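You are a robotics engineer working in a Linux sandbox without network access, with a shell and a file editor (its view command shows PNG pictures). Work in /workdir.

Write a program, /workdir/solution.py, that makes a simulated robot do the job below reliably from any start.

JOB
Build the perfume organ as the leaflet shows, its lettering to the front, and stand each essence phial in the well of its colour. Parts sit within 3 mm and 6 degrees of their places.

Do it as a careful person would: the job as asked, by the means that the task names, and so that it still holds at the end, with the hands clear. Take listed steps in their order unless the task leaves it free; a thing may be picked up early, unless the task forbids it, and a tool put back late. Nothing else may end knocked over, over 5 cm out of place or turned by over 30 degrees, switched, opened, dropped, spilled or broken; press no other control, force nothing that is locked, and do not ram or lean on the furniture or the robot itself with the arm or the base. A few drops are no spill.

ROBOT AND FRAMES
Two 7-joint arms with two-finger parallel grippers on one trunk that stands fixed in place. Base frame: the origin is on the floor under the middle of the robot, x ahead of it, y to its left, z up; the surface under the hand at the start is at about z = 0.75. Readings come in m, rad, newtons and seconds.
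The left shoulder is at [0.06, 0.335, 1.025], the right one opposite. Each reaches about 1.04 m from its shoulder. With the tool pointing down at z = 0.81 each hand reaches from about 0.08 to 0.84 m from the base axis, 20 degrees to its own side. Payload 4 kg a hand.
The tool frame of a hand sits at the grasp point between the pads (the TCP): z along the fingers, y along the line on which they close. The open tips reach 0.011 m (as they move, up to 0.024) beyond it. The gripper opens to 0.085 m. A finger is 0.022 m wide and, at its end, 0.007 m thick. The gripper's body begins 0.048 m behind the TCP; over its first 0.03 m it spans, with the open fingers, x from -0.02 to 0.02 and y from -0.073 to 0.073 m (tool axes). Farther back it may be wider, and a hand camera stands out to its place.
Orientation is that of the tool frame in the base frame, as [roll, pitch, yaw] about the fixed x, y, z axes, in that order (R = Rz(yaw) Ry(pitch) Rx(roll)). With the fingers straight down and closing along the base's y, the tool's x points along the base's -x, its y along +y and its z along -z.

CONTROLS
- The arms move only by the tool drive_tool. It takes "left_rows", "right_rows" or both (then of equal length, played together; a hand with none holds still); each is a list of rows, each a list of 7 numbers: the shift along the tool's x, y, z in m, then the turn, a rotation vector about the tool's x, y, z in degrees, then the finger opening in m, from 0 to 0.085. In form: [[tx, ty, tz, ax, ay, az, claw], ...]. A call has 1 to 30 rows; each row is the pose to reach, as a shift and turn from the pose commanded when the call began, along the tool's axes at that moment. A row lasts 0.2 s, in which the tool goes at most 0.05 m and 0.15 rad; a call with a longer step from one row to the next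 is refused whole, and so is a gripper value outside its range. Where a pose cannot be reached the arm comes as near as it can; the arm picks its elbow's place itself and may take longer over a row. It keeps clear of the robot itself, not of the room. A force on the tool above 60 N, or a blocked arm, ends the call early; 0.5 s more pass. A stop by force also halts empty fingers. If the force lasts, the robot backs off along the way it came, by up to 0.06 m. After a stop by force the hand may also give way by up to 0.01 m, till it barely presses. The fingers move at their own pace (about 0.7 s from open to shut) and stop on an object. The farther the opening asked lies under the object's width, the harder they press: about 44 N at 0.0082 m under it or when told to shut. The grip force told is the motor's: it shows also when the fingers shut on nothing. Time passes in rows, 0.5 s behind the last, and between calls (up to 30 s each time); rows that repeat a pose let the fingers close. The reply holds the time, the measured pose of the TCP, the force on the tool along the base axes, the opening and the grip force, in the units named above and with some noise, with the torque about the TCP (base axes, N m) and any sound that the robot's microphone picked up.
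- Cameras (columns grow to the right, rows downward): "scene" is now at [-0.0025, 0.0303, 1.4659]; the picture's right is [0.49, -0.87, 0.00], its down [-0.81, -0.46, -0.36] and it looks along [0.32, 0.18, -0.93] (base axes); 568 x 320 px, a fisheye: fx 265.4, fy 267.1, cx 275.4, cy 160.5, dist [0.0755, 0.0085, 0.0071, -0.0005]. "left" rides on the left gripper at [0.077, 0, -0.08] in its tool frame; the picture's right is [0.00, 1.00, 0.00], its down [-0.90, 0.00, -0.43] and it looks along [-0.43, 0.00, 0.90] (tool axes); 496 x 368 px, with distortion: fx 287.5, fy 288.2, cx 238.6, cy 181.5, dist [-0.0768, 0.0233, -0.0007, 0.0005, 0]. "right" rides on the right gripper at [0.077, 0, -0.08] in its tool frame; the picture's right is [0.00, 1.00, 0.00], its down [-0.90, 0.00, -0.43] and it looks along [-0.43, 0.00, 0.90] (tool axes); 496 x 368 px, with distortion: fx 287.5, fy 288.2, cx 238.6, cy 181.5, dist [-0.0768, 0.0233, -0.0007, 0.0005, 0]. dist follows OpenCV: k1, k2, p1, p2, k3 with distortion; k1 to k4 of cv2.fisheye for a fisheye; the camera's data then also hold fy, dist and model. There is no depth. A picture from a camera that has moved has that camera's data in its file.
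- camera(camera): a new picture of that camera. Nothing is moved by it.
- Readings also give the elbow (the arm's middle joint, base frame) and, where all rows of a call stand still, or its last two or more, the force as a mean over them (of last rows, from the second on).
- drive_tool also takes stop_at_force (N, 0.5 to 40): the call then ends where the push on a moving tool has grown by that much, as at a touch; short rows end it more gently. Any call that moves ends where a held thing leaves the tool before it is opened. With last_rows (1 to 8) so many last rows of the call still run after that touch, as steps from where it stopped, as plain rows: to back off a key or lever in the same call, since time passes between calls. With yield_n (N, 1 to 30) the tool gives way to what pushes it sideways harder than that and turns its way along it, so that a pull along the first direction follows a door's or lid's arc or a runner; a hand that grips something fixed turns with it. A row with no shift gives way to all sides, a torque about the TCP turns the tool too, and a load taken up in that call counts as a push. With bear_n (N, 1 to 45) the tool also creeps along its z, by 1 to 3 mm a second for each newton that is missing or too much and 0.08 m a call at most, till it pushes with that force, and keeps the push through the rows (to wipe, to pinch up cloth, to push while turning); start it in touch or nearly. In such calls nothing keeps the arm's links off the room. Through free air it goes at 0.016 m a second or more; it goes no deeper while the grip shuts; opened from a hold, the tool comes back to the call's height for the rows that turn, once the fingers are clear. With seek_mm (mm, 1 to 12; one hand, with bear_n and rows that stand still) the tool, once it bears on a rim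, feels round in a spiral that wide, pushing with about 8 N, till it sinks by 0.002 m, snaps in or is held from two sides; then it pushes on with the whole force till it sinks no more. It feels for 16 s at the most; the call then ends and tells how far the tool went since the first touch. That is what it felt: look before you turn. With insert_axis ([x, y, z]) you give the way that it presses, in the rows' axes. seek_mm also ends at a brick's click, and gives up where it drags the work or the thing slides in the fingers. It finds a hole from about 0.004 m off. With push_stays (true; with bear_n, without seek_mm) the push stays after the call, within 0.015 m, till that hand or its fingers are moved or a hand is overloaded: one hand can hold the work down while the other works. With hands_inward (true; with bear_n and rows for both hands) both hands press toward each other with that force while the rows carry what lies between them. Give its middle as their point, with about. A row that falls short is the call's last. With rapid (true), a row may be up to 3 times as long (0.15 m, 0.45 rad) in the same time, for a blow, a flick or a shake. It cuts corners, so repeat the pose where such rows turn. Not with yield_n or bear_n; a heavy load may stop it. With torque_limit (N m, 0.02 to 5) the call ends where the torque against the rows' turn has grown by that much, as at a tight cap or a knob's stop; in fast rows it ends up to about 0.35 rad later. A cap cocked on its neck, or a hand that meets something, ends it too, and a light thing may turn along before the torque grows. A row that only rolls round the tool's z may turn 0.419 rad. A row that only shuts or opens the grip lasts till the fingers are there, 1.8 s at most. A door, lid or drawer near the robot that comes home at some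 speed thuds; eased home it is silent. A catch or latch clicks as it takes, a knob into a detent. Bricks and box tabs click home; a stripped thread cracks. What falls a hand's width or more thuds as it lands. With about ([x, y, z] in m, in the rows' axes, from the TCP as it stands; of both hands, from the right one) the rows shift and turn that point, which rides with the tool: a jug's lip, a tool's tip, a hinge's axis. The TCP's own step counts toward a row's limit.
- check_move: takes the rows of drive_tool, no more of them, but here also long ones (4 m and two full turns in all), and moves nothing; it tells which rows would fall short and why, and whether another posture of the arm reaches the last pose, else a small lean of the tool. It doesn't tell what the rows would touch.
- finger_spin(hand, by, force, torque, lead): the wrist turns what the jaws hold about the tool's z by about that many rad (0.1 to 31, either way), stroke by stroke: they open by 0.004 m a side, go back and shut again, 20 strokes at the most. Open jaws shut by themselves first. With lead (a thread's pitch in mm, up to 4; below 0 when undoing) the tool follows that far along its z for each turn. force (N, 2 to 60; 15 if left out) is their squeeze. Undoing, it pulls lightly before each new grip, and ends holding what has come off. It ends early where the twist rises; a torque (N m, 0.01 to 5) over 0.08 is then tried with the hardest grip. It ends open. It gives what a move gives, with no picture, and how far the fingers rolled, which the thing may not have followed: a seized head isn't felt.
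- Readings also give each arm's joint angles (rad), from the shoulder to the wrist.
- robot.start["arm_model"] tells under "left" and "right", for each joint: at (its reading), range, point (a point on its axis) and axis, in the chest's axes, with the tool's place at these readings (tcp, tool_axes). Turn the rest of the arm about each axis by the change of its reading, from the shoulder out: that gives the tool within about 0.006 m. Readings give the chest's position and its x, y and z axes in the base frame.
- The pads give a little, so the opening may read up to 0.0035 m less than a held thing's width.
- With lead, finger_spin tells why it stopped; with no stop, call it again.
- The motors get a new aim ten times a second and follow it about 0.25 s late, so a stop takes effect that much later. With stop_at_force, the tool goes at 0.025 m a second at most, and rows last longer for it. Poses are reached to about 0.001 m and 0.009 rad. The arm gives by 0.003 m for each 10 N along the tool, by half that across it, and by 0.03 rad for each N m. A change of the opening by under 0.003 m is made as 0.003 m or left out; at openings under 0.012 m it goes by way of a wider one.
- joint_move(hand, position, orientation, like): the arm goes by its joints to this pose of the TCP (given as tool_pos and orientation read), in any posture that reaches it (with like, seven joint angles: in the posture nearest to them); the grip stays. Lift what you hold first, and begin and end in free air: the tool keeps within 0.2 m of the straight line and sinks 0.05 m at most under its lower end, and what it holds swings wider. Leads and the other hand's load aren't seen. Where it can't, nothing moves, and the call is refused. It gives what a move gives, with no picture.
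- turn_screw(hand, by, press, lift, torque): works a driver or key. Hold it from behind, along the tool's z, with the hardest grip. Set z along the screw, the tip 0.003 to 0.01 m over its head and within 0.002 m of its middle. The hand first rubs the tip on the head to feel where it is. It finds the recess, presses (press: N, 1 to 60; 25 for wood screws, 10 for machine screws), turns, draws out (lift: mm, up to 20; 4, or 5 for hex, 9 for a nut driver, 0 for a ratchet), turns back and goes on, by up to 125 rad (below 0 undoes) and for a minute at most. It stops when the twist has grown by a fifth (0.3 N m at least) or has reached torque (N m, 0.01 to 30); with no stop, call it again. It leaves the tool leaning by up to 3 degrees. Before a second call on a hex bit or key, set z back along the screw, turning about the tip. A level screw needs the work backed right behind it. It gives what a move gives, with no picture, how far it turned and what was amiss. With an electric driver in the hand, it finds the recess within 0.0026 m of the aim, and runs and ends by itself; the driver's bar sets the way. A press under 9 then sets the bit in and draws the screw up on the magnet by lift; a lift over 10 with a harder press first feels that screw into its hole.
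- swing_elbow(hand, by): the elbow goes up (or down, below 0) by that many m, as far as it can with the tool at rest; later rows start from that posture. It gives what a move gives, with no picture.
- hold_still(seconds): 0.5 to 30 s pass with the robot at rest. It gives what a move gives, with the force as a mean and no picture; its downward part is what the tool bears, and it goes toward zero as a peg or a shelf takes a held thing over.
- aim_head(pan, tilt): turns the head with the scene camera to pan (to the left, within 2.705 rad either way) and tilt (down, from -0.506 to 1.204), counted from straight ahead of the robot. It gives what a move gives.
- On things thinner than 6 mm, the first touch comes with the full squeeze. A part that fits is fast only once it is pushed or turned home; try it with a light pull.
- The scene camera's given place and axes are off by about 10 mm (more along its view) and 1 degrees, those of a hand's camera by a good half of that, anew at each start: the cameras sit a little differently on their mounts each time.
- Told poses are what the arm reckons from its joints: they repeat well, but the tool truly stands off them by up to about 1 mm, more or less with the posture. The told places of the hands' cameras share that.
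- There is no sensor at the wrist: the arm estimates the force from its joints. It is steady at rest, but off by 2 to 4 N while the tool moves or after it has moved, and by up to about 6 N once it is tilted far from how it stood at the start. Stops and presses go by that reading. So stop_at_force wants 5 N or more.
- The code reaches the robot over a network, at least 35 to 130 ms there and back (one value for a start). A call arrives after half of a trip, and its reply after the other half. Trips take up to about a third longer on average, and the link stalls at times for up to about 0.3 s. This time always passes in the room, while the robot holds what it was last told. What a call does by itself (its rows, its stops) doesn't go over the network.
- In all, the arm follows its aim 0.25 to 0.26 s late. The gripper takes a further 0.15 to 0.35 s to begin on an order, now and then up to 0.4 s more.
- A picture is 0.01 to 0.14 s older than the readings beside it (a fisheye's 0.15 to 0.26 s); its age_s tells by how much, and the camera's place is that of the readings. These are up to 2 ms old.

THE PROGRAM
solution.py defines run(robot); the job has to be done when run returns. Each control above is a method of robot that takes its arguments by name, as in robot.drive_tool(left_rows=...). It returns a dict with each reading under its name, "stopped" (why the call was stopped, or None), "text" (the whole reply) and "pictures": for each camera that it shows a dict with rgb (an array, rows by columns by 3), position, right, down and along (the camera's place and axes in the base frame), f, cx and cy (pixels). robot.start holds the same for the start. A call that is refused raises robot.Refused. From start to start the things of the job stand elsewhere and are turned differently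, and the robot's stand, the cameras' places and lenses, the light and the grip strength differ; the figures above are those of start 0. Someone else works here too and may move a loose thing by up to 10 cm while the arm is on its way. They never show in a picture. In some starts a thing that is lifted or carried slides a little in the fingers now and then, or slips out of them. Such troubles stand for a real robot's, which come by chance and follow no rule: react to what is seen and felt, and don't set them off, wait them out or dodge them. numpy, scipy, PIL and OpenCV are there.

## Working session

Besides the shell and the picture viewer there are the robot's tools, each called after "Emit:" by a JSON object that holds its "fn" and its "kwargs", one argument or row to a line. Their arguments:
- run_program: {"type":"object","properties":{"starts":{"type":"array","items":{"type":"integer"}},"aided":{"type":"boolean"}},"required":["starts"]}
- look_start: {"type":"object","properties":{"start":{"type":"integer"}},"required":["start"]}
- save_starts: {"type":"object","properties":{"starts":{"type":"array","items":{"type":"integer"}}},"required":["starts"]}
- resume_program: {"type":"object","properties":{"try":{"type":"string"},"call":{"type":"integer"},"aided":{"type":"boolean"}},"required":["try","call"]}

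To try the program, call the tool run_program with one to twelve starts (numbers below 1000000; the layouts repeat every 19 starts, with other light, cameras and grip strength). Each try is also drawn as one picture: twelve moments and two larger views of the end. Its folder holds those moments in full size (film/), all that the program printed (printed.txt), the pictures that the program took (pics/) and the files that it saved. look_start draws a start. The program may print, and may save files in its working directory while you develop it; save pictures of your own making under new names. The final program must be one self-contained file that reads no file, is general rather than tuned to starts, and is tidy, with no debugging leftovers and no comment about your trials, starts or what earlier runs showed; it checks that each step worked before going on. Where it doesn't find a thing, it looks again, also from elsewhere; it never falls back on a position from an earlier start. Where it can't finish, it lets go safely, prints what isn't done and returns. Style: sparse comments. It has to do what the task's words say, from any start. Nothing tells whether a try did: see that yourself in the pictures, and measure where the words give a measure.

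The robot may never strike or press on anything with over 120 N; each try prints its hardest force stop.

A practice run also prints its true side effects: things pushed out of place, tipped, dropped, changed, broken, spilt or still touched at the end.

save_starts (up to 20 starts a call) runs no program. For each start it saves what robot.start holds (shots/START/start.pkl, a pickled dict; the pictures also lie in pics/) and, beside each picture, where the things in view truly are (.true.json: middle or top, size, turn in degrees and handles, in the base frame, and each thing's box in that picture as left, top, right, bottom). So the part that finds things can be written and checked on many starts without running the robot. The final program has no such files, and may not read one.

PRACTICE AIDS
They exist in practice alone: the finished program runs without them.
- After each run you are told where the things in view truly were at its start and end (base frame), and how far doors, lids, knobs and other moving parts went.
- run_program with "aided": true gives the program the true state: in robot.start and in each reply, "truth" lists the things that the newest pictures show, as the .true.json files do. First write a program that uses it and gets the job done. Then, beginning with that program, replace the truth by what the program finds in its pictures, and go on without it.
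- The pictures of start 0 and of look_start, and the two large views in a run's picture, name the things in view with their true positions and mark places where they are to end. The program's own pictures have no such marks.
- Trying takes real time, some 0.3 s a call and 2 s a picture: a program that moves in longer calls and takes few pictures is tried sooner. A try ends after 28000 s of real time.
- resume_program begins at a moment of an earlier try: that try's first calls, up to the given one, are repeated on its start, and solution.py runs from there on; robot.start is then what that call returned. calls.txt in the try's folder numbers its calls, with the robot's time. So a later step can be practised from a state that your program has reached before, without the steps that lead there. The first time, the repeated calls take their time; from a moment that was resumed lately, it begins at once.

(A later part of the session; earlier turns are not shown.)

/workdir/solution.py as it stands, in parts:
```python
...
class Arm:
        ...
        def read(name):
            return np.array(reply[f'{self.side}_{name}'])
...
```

```bash
cd /workdir; cat dev/sum.sh; cat dev/ends.py; dev/sum.sh 051 130 30 2>&1 | head -90; python3 dev/ends.py 051
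```

```text
#!/bin/bash
# sum.sh run-prefix : the eventful lines of each log
for d in /workdir/runs/$1*; do echo "== $(basename $d) $(tail -2 $d/printed.txt | tr '\n' ' ' | cut -c1-150)"; awk '/^look over/ {over=1} / call [0-9]+$/ {cur=$0; shown=0; started=1; if($0 ~ /NOTE/) print; next} /BLOCKED|SEEK|SLID|TROUBLE|SOUND|sweep|Traceback|Error|NOTE/ || (started && /  found/) { if(!shown){print cur; shown=1}; print }' $d/log.txt | cut -c1-${2:-110} | head -${3:-40}; done
# for each try: of its last pictures, the one that shows the organ best from the front
exec(open('/workdir/dev/load.py').read())
import json,re
ims=[];lab=[]
for d in sorted(glob.glob('/workdir/runs/%s*'%sys.argv[1])):
    fs=sorted(glob.glob(d+'/pics/*.png'),key=lambda f:int(re.findall(r'\d+',os.path.basename(f))[0]))[-6:]
    best=None
    for f in fs:
        im=cv2.imread(f); j=json.load(open(f[:-4]+'.json'))
        h=hue(im[:,:,::-1].astype(np.float32)); green=likeness(im[:,:,::-1].astype(np.float32),(COLOURS['green tier'],(0.1,0.1,0.6))).sum()
        if best is None or green>best[0]: best=green,im
    ims.append(cv2.resize(best[1],None,fx=1.3,fy=1.3,interpolation=cv2.INTER_CUBIC)); lab.append(d.split('/')[-1])
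mont(ims,'/workdir/v/a.png',3,labels=lab)
== 051_start150 The perfume organ is built and filled. calls 496 sim 1179.9 pics 154 real 1710 
== 051_start151 The perfume organ is built and filled. calls 537 sim 1251.3 pics 163 real 1777 
right cheek right 2.0 call 105
 SLID 38 1.00 1.00 80 [ 3.4  0.1 17.1  0.6 -1.2 -1.5]
cream tier right 2.4 call 167
 SLID 59 1.00 1.00 128 [-0.9  0.1  4.7 -0.1  2.2  0.3]
white phial left 2.0 call 254
 SLID 85 0.70 0.67 97 [  0.2  -0.5   5.2   1.7 -24.1  -0.1]
black phial right 2.4 call 404
TROUBLE 416 ('the black phial slipped out of the fingers',) None
  found black phial 0.76 hue 0.3 lean 0 [ 276.9 -257.2  759.2]
== 051_start152 The perfume organ is built and filled. calls 494 sim 1159.3 pics 154 real 1746 
== 051_start153 The perfume organ is built and filled. calls 510 sim 1129.0 pics 168 real 1942 

 sweep for right cheek [ 0.6 -0.3  0.8]
pink tier left 3.5 call 154
TROUBLE 163 ('the pink tier is not where it was',) None
  found pink tier 1.00 hue 0.1 lean 0 [431.7 299.7 759.5]
crest left 1.4 call 222
 SLID 82 0.80 0.78 59 [ -0.8   0.1   0.3  -0.5 -20.    0.2]
purple phial right 1.4 call 340
 SLID 117 0.87 0.79 98 [ 0.5  0.   1.9  0.  -3.8 -0. ]
== 051_start154 The perfume organ is built and filled. calls 503 sim 1175.1 pics 154 real 1739 
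green tier left 1.3 call 109
 SLID 45 0.99 0.99 131 [-0.5  0.1  2.2 -0.  -3.6  1.6]
== 051_start155 The perfume organ is built and filled. calls 540 sim 1393.4 pics 171 real 1925 
green tier left 1.5 call 117
TROUBLE 126 ('the green tier is not where it was',) None
  found green tier 0.99 hue 0.1 lean 0 [517.4 285.9 758.8]
green tier left 2.5 call 140
 SLID 53 0.98 0.98 131 [-0.2  0.   9.9 -0.   2.2  1.3]
crest left 1.9 call 203
  SOUND 213 ['heard: thud']
TROUBLE 214 ('the crest slipped out of the fingers',) None
  found crest 0.81 hue 0.2 lean 0 [587.6 279.4 758.7]
orange phial right 5.4 call 319
 NOTE unwind right orange phial
== 051_start156 The perfume organ is built and filled. calls 542 sim 1180.0 pics 167 real 2269 
left cheek right 2.3 call 73
 BLOCKED [-0.7  0.4  7.4  1.9  3.7 -3.9] [0.2 0.9 1. ] stopped in row 9 (
 SEEK [ 0.1  1.  -0.1  2.1  8.  -2.2] [1.8 1.4 4.9] None
green tier left 1.3 call 117
TROUBLE 125 ('the green tier is not where it was',) None
  found green tier 0.98 hue 0.2 lean 0 [327.1 321.8 759.2]
== 051_start157 
awk: fatal: cannot open file `/workdir/runs/051_start157/log.txt' for reading: No such file or directory
== 051_start158 The perfume organ is built and filled. calls 465 sim 812.6 pics 154 real 1501 
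left cheek right 2.8 call 77
 SLID 31 0.77 0.65 80 [ 4.8 -0.  18.7  0.6 -7.  -1.2]
strip pot right 4.0 call 430
 BLOCKED [-0.4  0.2  8.5  2.   0.1  2.8] [-0.6  0.4  1.3] stopped in row 8 (
 SEEK [ 1.1 -0.6  0.8  2.   0.1  2.8] [ 1.9 -0.1  1. ] stopped in row 3 (right hand): it sank and bears again, or i
== 051_start159 The perfume organ is built and filled. calls 531 sim 996.5 pics 163 real 1619 
right cheek right 2.0 call 87
 BLOCKED [-0.1  0.4  7.9  7.  -2.6  0.1] [-1.  -2.2  0. ] stopped in row 9 (
 SEEK [-0.1  0.5  0.7  0.6  0.4  0.8] [-1.2 -0.7  1. ] stopped in row 3 (right hand): it sank and bears again, or i
green tier left 1.3 call 109
TROUBLE 117 ('the green tier is not where it was',) None
  found green tier 0.98 hue 0.2 lean 0 [451.1 399.3 759.2]
== 051_start160 The perfume organ is built and filled. calls 525 sim 1209.1 pics 160 real 1970 

 sweep for right cheek [ 0.6 -0.2  0.8]
yellow phial left 3.7 call 216
 NOTE unwind left yellow phial
== 051_start161 The perfume organ is built and filled. calls 495 sim 1165.3 pics 154 real 1688 
```

View /workdir/v/a.png

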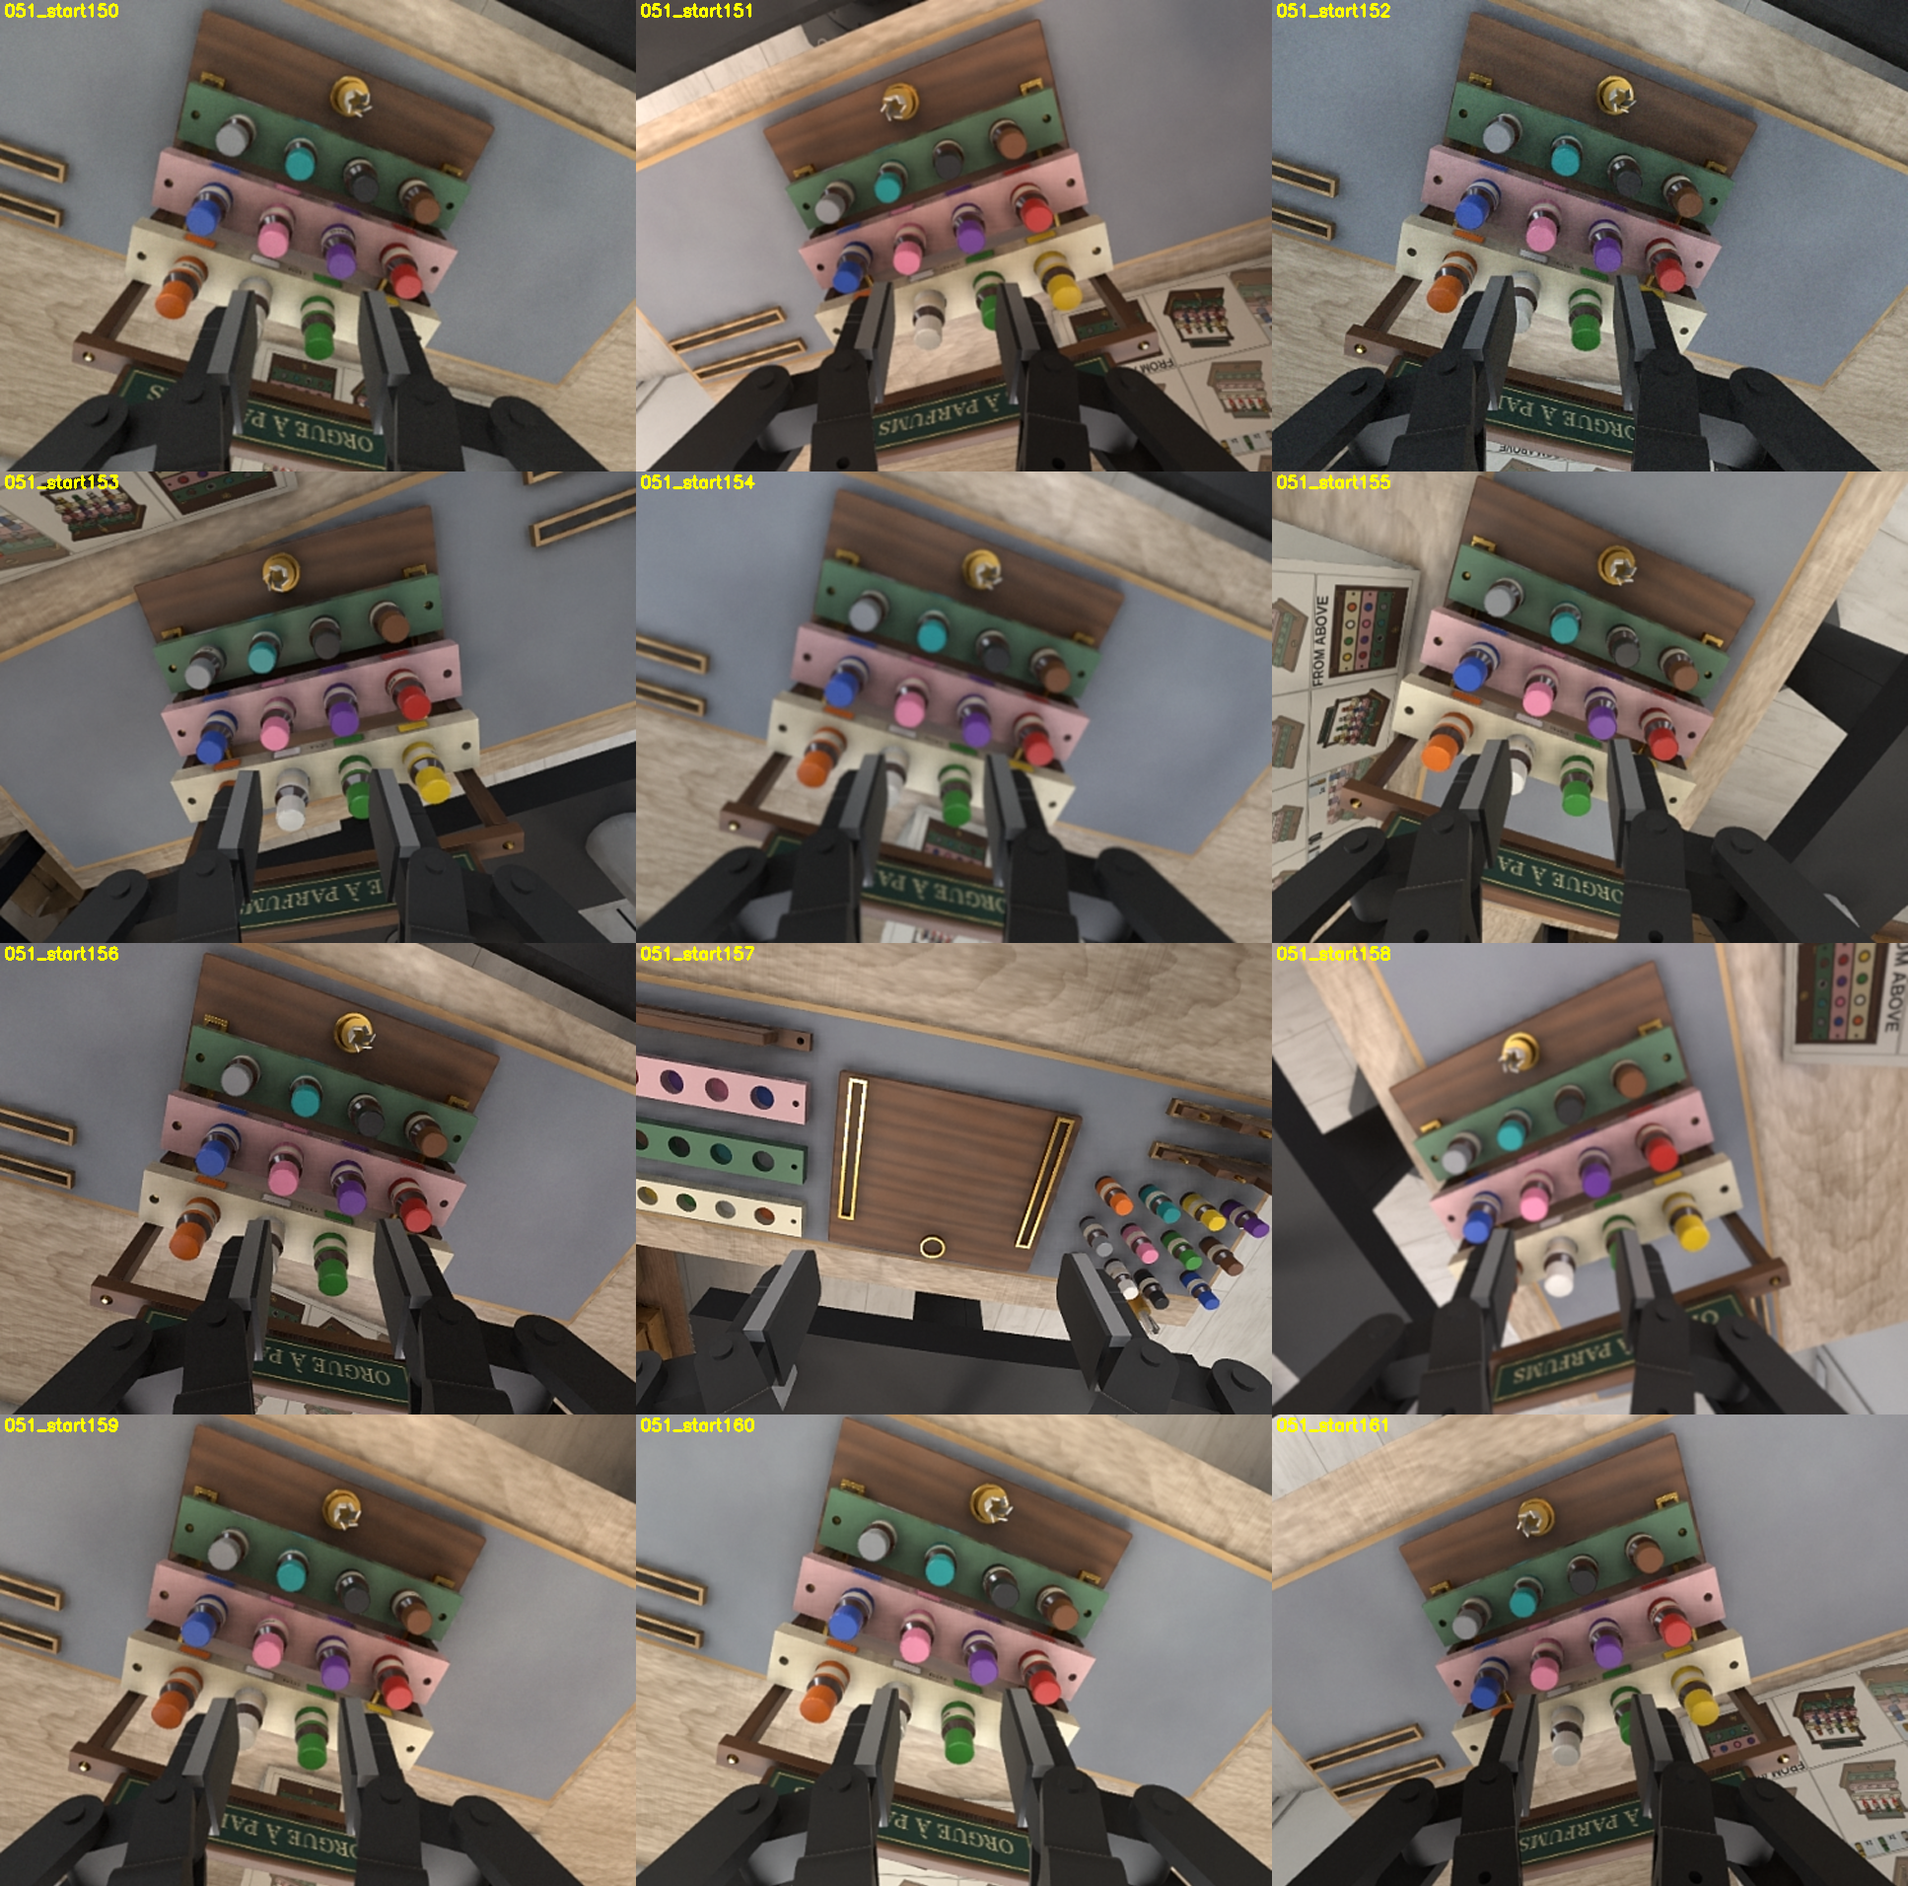

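```bash
cd /workdir; for s in 153 160; do grep -n -B8 -A8 "sweep for" runs/051_start$s/log.txt | cut -c1-140; echo; done; grep -l "sweep for" runs/04[23]*/log.txt | wc -l; grep -h "sweep for" runs/04[23]*/log.txt
```

```text
17-  found brown phial 0.80 hue 0.0 lean 0 [ 389.9 -378.3  759.6]
18-  found black phial 0.80 hue 0.0 lean 0 [ 332.3 -319.   759.6]
19-  found teal phial 0.85 hue 0.0 lean 0 [ 448.1 -260.5  759.2]
20-  found grey phial 0.81 hue 0.0 lean 0 [ 399.4 -208.1  759.1]
21-   refit | 0.43 0.47 463 [  0.3  -0.  -10.2  -0.1   0.1  -0. ] | 0.98 0.99 160 [ -0.2   4.  -21.  129.4  14.1   0.8]
22-  found strip pot 0.87 hue 0.0 lean 0 [ 626.8 -340.7  751.2]
23-cal left 12 [ 3.1 -2.5  9.  -6.   2.9 -8.2] [467.1  -9.4 757.8] 83.25666131172974
24-cal right 13 [-2.2 -4.2 -5.5  3.2 -4.6 13.2] [468.   -9.3 758.9] 83.27911683687869
25: sweep for right cheek [ 0.6 -0.3  0.8]
26-  confirm left cheek [28, 29, 30, 31, 32, 33] 0.83 0.82 1283 hue 0.0 [-0.3  0.1 -0.1  0.7  1.2 -5.5]
27-  confirm base [28, 29, 30, 31, 32, 33] 0.95 0.84 691 hue 0.0 [ 0.4 -0.4  0.3 -1.4 -0.8 -0. ]
28-  confirm yellow phial [28, 29, 30, 31, 32, 33] 0.87 0.84 494 hue 0.1 [-0.1  0.  -0.1 -0.5  2.  -0. ]
29-  confirm green phial [28, 29, 30, 31, 32, 33] 0.87 0.84 479 hue 0.0 [-0.  -0.  -0.1 -1.3  3.7 -0.2]
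30-  confirm white phial [28, 29, 30, 31, 32, 33] 0.88 0.83 360 hue 0.0 [-0.  -0.1  0.1  0.7  2.7 -0. ]
31-  confirm orange phial [28, 29, 30, 31, 32, 33] 0.90 0.87 455 hue 0.3 [ 0.  -0.   0.1  3.2  2.8 -0. ]
32-  confirm red phial [28, 29, 30, 31, 32, 33] 0.96 0.93 237 hue 0.2 [-0.1 -0.2 -0.1  0.5  1.3 -0. ]
33-  confirm purple phial [28, 29, 30, 31, 32, 33] 0.77 0.74 512 hue 0.1 [ 0.  -0.2 -0.6 -2.9  0.9 -0. ]

17-  found brown phial 0.77 hue 0.1 lean 0 [ 465.  -289.1  759.1]
18-  found black phial 0.75 hue 0.0 lean 0 [ 403.8 -212.9  759.1]
19-  found teal phial 0.82 hue 0.0 lean 0 [ 520.1 -153.9  758.8]
20-  found grey phial 0.77 hue 0.0 lean 0 [462.3 -94.8 758.3]
21-   refit | 0.42 0.33 492 [  0.6  -0.  -10.4  -0.2   0.3  -0. ] | 0.99 0.97 340 [   4.1   -0.5  -21.6    7.  -113.9    0.4]
22-  found strip pot 0.88 hue 0.6 lean 0 [322.9  -4.3 750.6]
23-cal left 12 [-3.   3.6  1.6 -5.1  1.9 -4.2] [489.7 100.6 757.8] -89.90210603809292
24-cal right 12 [ 0.1 -7.2  0.1  9.5 -0.3 -7.3] [488.6 100.  758.5] -89.96357580139859
25: sweep for right cheek [ 0.6 -0.2  0.8]
26-  confirm left cheek [28, 29, 30, 31, 32, 33] 0.79 0.74 1310 hue 0.0 [ 0.1  0.7  0.8 -1.7  0.5  2.8]
27-  confirm yellow phial [28, 29, 30, 31, 32, 33] 0.89 0.88 492 hue 0.1 [ 0.5  0.4  0.4 -0.5  2.  -0. ]
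28-  confirm green phial [28, 29, 30, 31, 32, 33] 0.88 0.86 467 hue 0.3 [ 0.5  0.5  0.8 -1.2  3.8 -0.1]
29-  confirm white phial [28, 29, 30, 31, 32, 33] 0.87 0.83 363 hue 0.0 [ 0.7  0.1  0.4 -1.   2.   0. ]
30-  confirm orange phial [28, 29, 30, 31, 32, 33] 0.91 0.89 469 hue 0.4 [ 0.1  0.   0.8  3.   3.2 -0. ]
31-  confirm red phial [28, 29, 30, 31, 32, 33] 0.91 0.84 210 hue 0.6 [ 0.1  0.1 -0.1  0.3  1.  -0. ]
32-   refit | 0.73 0.69 512 [ 0.4  0.4  0.3 -2.1  1.9 -0. ] | 0.75 0.72 512 [-0.1  0.3  0.4 -5.1 14.1 48.7]
33-  confirm purple phial [28, 29, 30, 31, 32, 33] 0.73 0.69 512 hue 0.2 [ 0.4  0.5  0.3 -2.2  1.8 -0. ]

3
 sweep for right cheek [ 0.5 -0.3  0.8]
 sweep for base [0.2 0.1 0.8]
 sweep for base [0.4 0.1 0.8]
 sweep for base [0.4 0.1 0.8]
 sweep for base [ 0.6 -0.3  0.8]
 sweep for black phial [0.4 0.1 0.8]
 sweep for black phial [0.4 0.1 0.8]
 sweep for base [0.5 0.1 0.8]
 sweep for base [0.5 0.1 0.8]
 sweep for base [ 0.7 -0.2  0.8]
 sweep for base [0.5 0.1 0.8]
 sweep for base [0.5 0.1 0.8]
 sweep for base [ 0.7 -0.2  0.8]
 sweep for left cheek None
 sweep for left cheek None
 sweep for right cheek None
 sweep for right cheek None
 sweep for left cheek [ 0.5 -0.3  0.8]
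 sweep for green tier None
 sweep for green tier None
 sweep for pink tier None
 sweep for pink tier None
```

```bash
cd /workdir; cat > dev/final.sh <<'E'
#!/bin/bash
cd /workdir; cat src/*.py | grep -v '# DBG' > solution.py; python3 -c "import ast;ast.parse(open('solution.py').read())"
E
chmod +x dev/final.sh; dev/final.sh; wc -l solution.py; python3 -m pyflakes solution.py 2>&1 | head; python3 -m pycodestyle --version 2>&1 | head -1; grep -c '"""' solution.py; grep -c '#' solution.py; awk 'length>120' solution.py | wc -l; awk 'length>125 {print FILENAME":"NR": "length}' solution.py | wc -l; grep -nE "dbg|keep\(|seen\(|BIAS|calls\(|\.n\b" solution.py; python3 - <<'E'
import ast,re,collections
src=open('/workdir/solution.py').read(); t=ast.parse(src)
names=collections.Counter(re.findall(r'[A-Za-z_]\w*',re.sub(r'""".*?"""|#[^\n]*','',src,flags=re.S)))
defs=[n.name for n in ast.walk(t) if isinstance(n,(ast.FunctionDef,ast.ClassDef))]+[n.id for n in ast.walk(t) if isinstance(n,ast.Name) and isinstance(n.ctx,ast.Store)]+[n.attr for n in ast.walk(t) if isinstance(n,ast.Attribute) and isinstance(n.ctx,ast.Store)]
print('single use',sorted({d for d in defs if names[d]<2}))
loads={n.attr for n in ast.walk(t) if isinstance(n,ast.Attribute) and isinstance(n.ctx,ast.Load)}
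print('attrs never read',{n.attr for n in ast.walk(t) if isinstance(n,ast.Attribute) and isinstance(n.ctx,ast.Store)}-loads)
for f in ast.walk(t):
    if isinstance(f,ast.FunctionDef):
        st={n.id for n in ast.walk(f) if isinstance(n,ast.Name) and isinstance(n.ctx,ast.Store)}|{a.arg for a in f.args.args}
        ld={n.id for n in ast.walk(f) if isinstance(n,ast.Name) and isinstance(n.ctx,ast.Load)}
        u=st-ld-{'_','self'}
        if u: print(f.name,u)
E
```

```text
1998 solution.py
python3.13: No module named pyflakes
python3.13: No module named pycodestyle
108
57
25
8
single use ['index', 'run']
attrs never read {'index'}
```

```bash
cd /workdir; grep -v '# DBG' src/*.py | awk -F: '{l=$0; sub(/^[^:]*:/,"",l); if(length(l)>120) print substr($1,5,1)" "length(l)" "l}'
```

```text
b 123             rows.append(np.c_[points, tangents, 0 * axis][plain & (np.minimum(normals @ first, normals @ second) > -0.03)])
c 122     """What is known about one hand camera: its told mount, the errors of that and of its told place, its colour gains."""
c 122         keep = view.sees(world, others, thing) & (norm(tangent) > 0.25 * view.focal[0] * MM / norm(world - view.T[:3, 3]))
d 127     """For each view: the window of the level plane z that it shows, where its cells lie in it, and how freely it sees them."""
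d 122     """Solves for the camera's mount and the base's pose by the base and the finger tips; returns how many views agree."""
e 126     found = max((fit(shape, shifted(T, Z * up), views, others, LOOSE) for up in (-MAT / 2, MAT / 2)), key=lambda f: f.support)
e 121         hits = Scanner(shape, views, around(last, 0.12)).scan(pose(self.level * Z), yaw_of(last) + np.arange(-30, 31, 2))
e 125             if sum(found.support > PLAIN for found in self.identify(shape, fits, views).values()) < len(self.missing(shape)):
e 123         if a.ready and any(T is not None and norm((T - home)[:3, 3]) < 0.02 for T, home in ((a.T, b.home), (b.T, a.home))):
e 126             hits = sorted((hit for z in heights for hit in scanner.scan(shifted(rest, z * Z), yaws)), key=lambda hit: -hit[0])
e 122         return any(rival.support > found.support + 0.05 and pot.mismatch(colours(Thing(POT, rival.T), views, known)) < 2.5
e 125         ghosts = [Thing(thing.shape, thing.last) for thing in scene.missing() if thing.last is not None and thing not in but]
e 123         unseen = ghosts + [Thing(thing.shape, shifted(thing.shape.rests[0], scene.level * Z)) for thing in scene.missing()]
e 129         self.floor = max([scene.level + STRIPS_TOP * MM] + [apply(thing.T, thing.shape.corners)[:, 2].max() for thing in unseen])
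g 124         shift, error = np.linalg.solve(slopes.T @ slopes + np.diag([0, 0, 0, 0.1, 0.1, 0.1]), slopes.T @ gaps).reshape(2, 3)
h 124     """Grips on a long part that has rolled over, off its middle to leave room for the other hand; each as (y, z, width)."""
h 121     + [grip for rest in CHEEK.rests[1:] for z in (118, 145) for grip in grips(rest, (0, 72, z), 18, [0, 180], (0, -20))],
h 122     PHIAL: grips(UPRIGHT, (0, 0, 51), 20, [0], (0, 15, 30, 42, 55)) + grips(UPRIGHT, (0, 0, 51), 20, [0], (-15, -30), 1.5)
h 124         for strain, T in sorted(((arm.strain(shifted(T @ grip.T, HOVER * Z)), T) for T in spins), key=lambda pair: pair[0]):
h 126         for z, x, y, yaw in itertools.product(np.arange(0.92, 1.13, 0.04), (0.42, 0.34, 0.5), (0, -0.12, 0.12), (0, 25, -25)):
i 122                 sightings = {view: inverse(view.T) @ found.T for view in views for found in base_near(view, near, height)}
j 142                 arm.play([arm.goal] * 3, bear_n=6, seek_mm=min(2 + attempt // 2 + self.misses[part], 4), insert_axis=(-arm.T[2, :3]).tolist())
k 125         return sorted((other for other in loose if other.distance(points) < reach), key=lambda other: other.distance(points))
k 130             due = [part for part in step if part.ready and not part.placed and not scene.bears(part) and self.tries[part] < TRIES]
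k 127                 spare = (T for at in self.spare_places(arm.held) for T in planner.best(arm, at, arm.grip)[1:] if T is not None)
```

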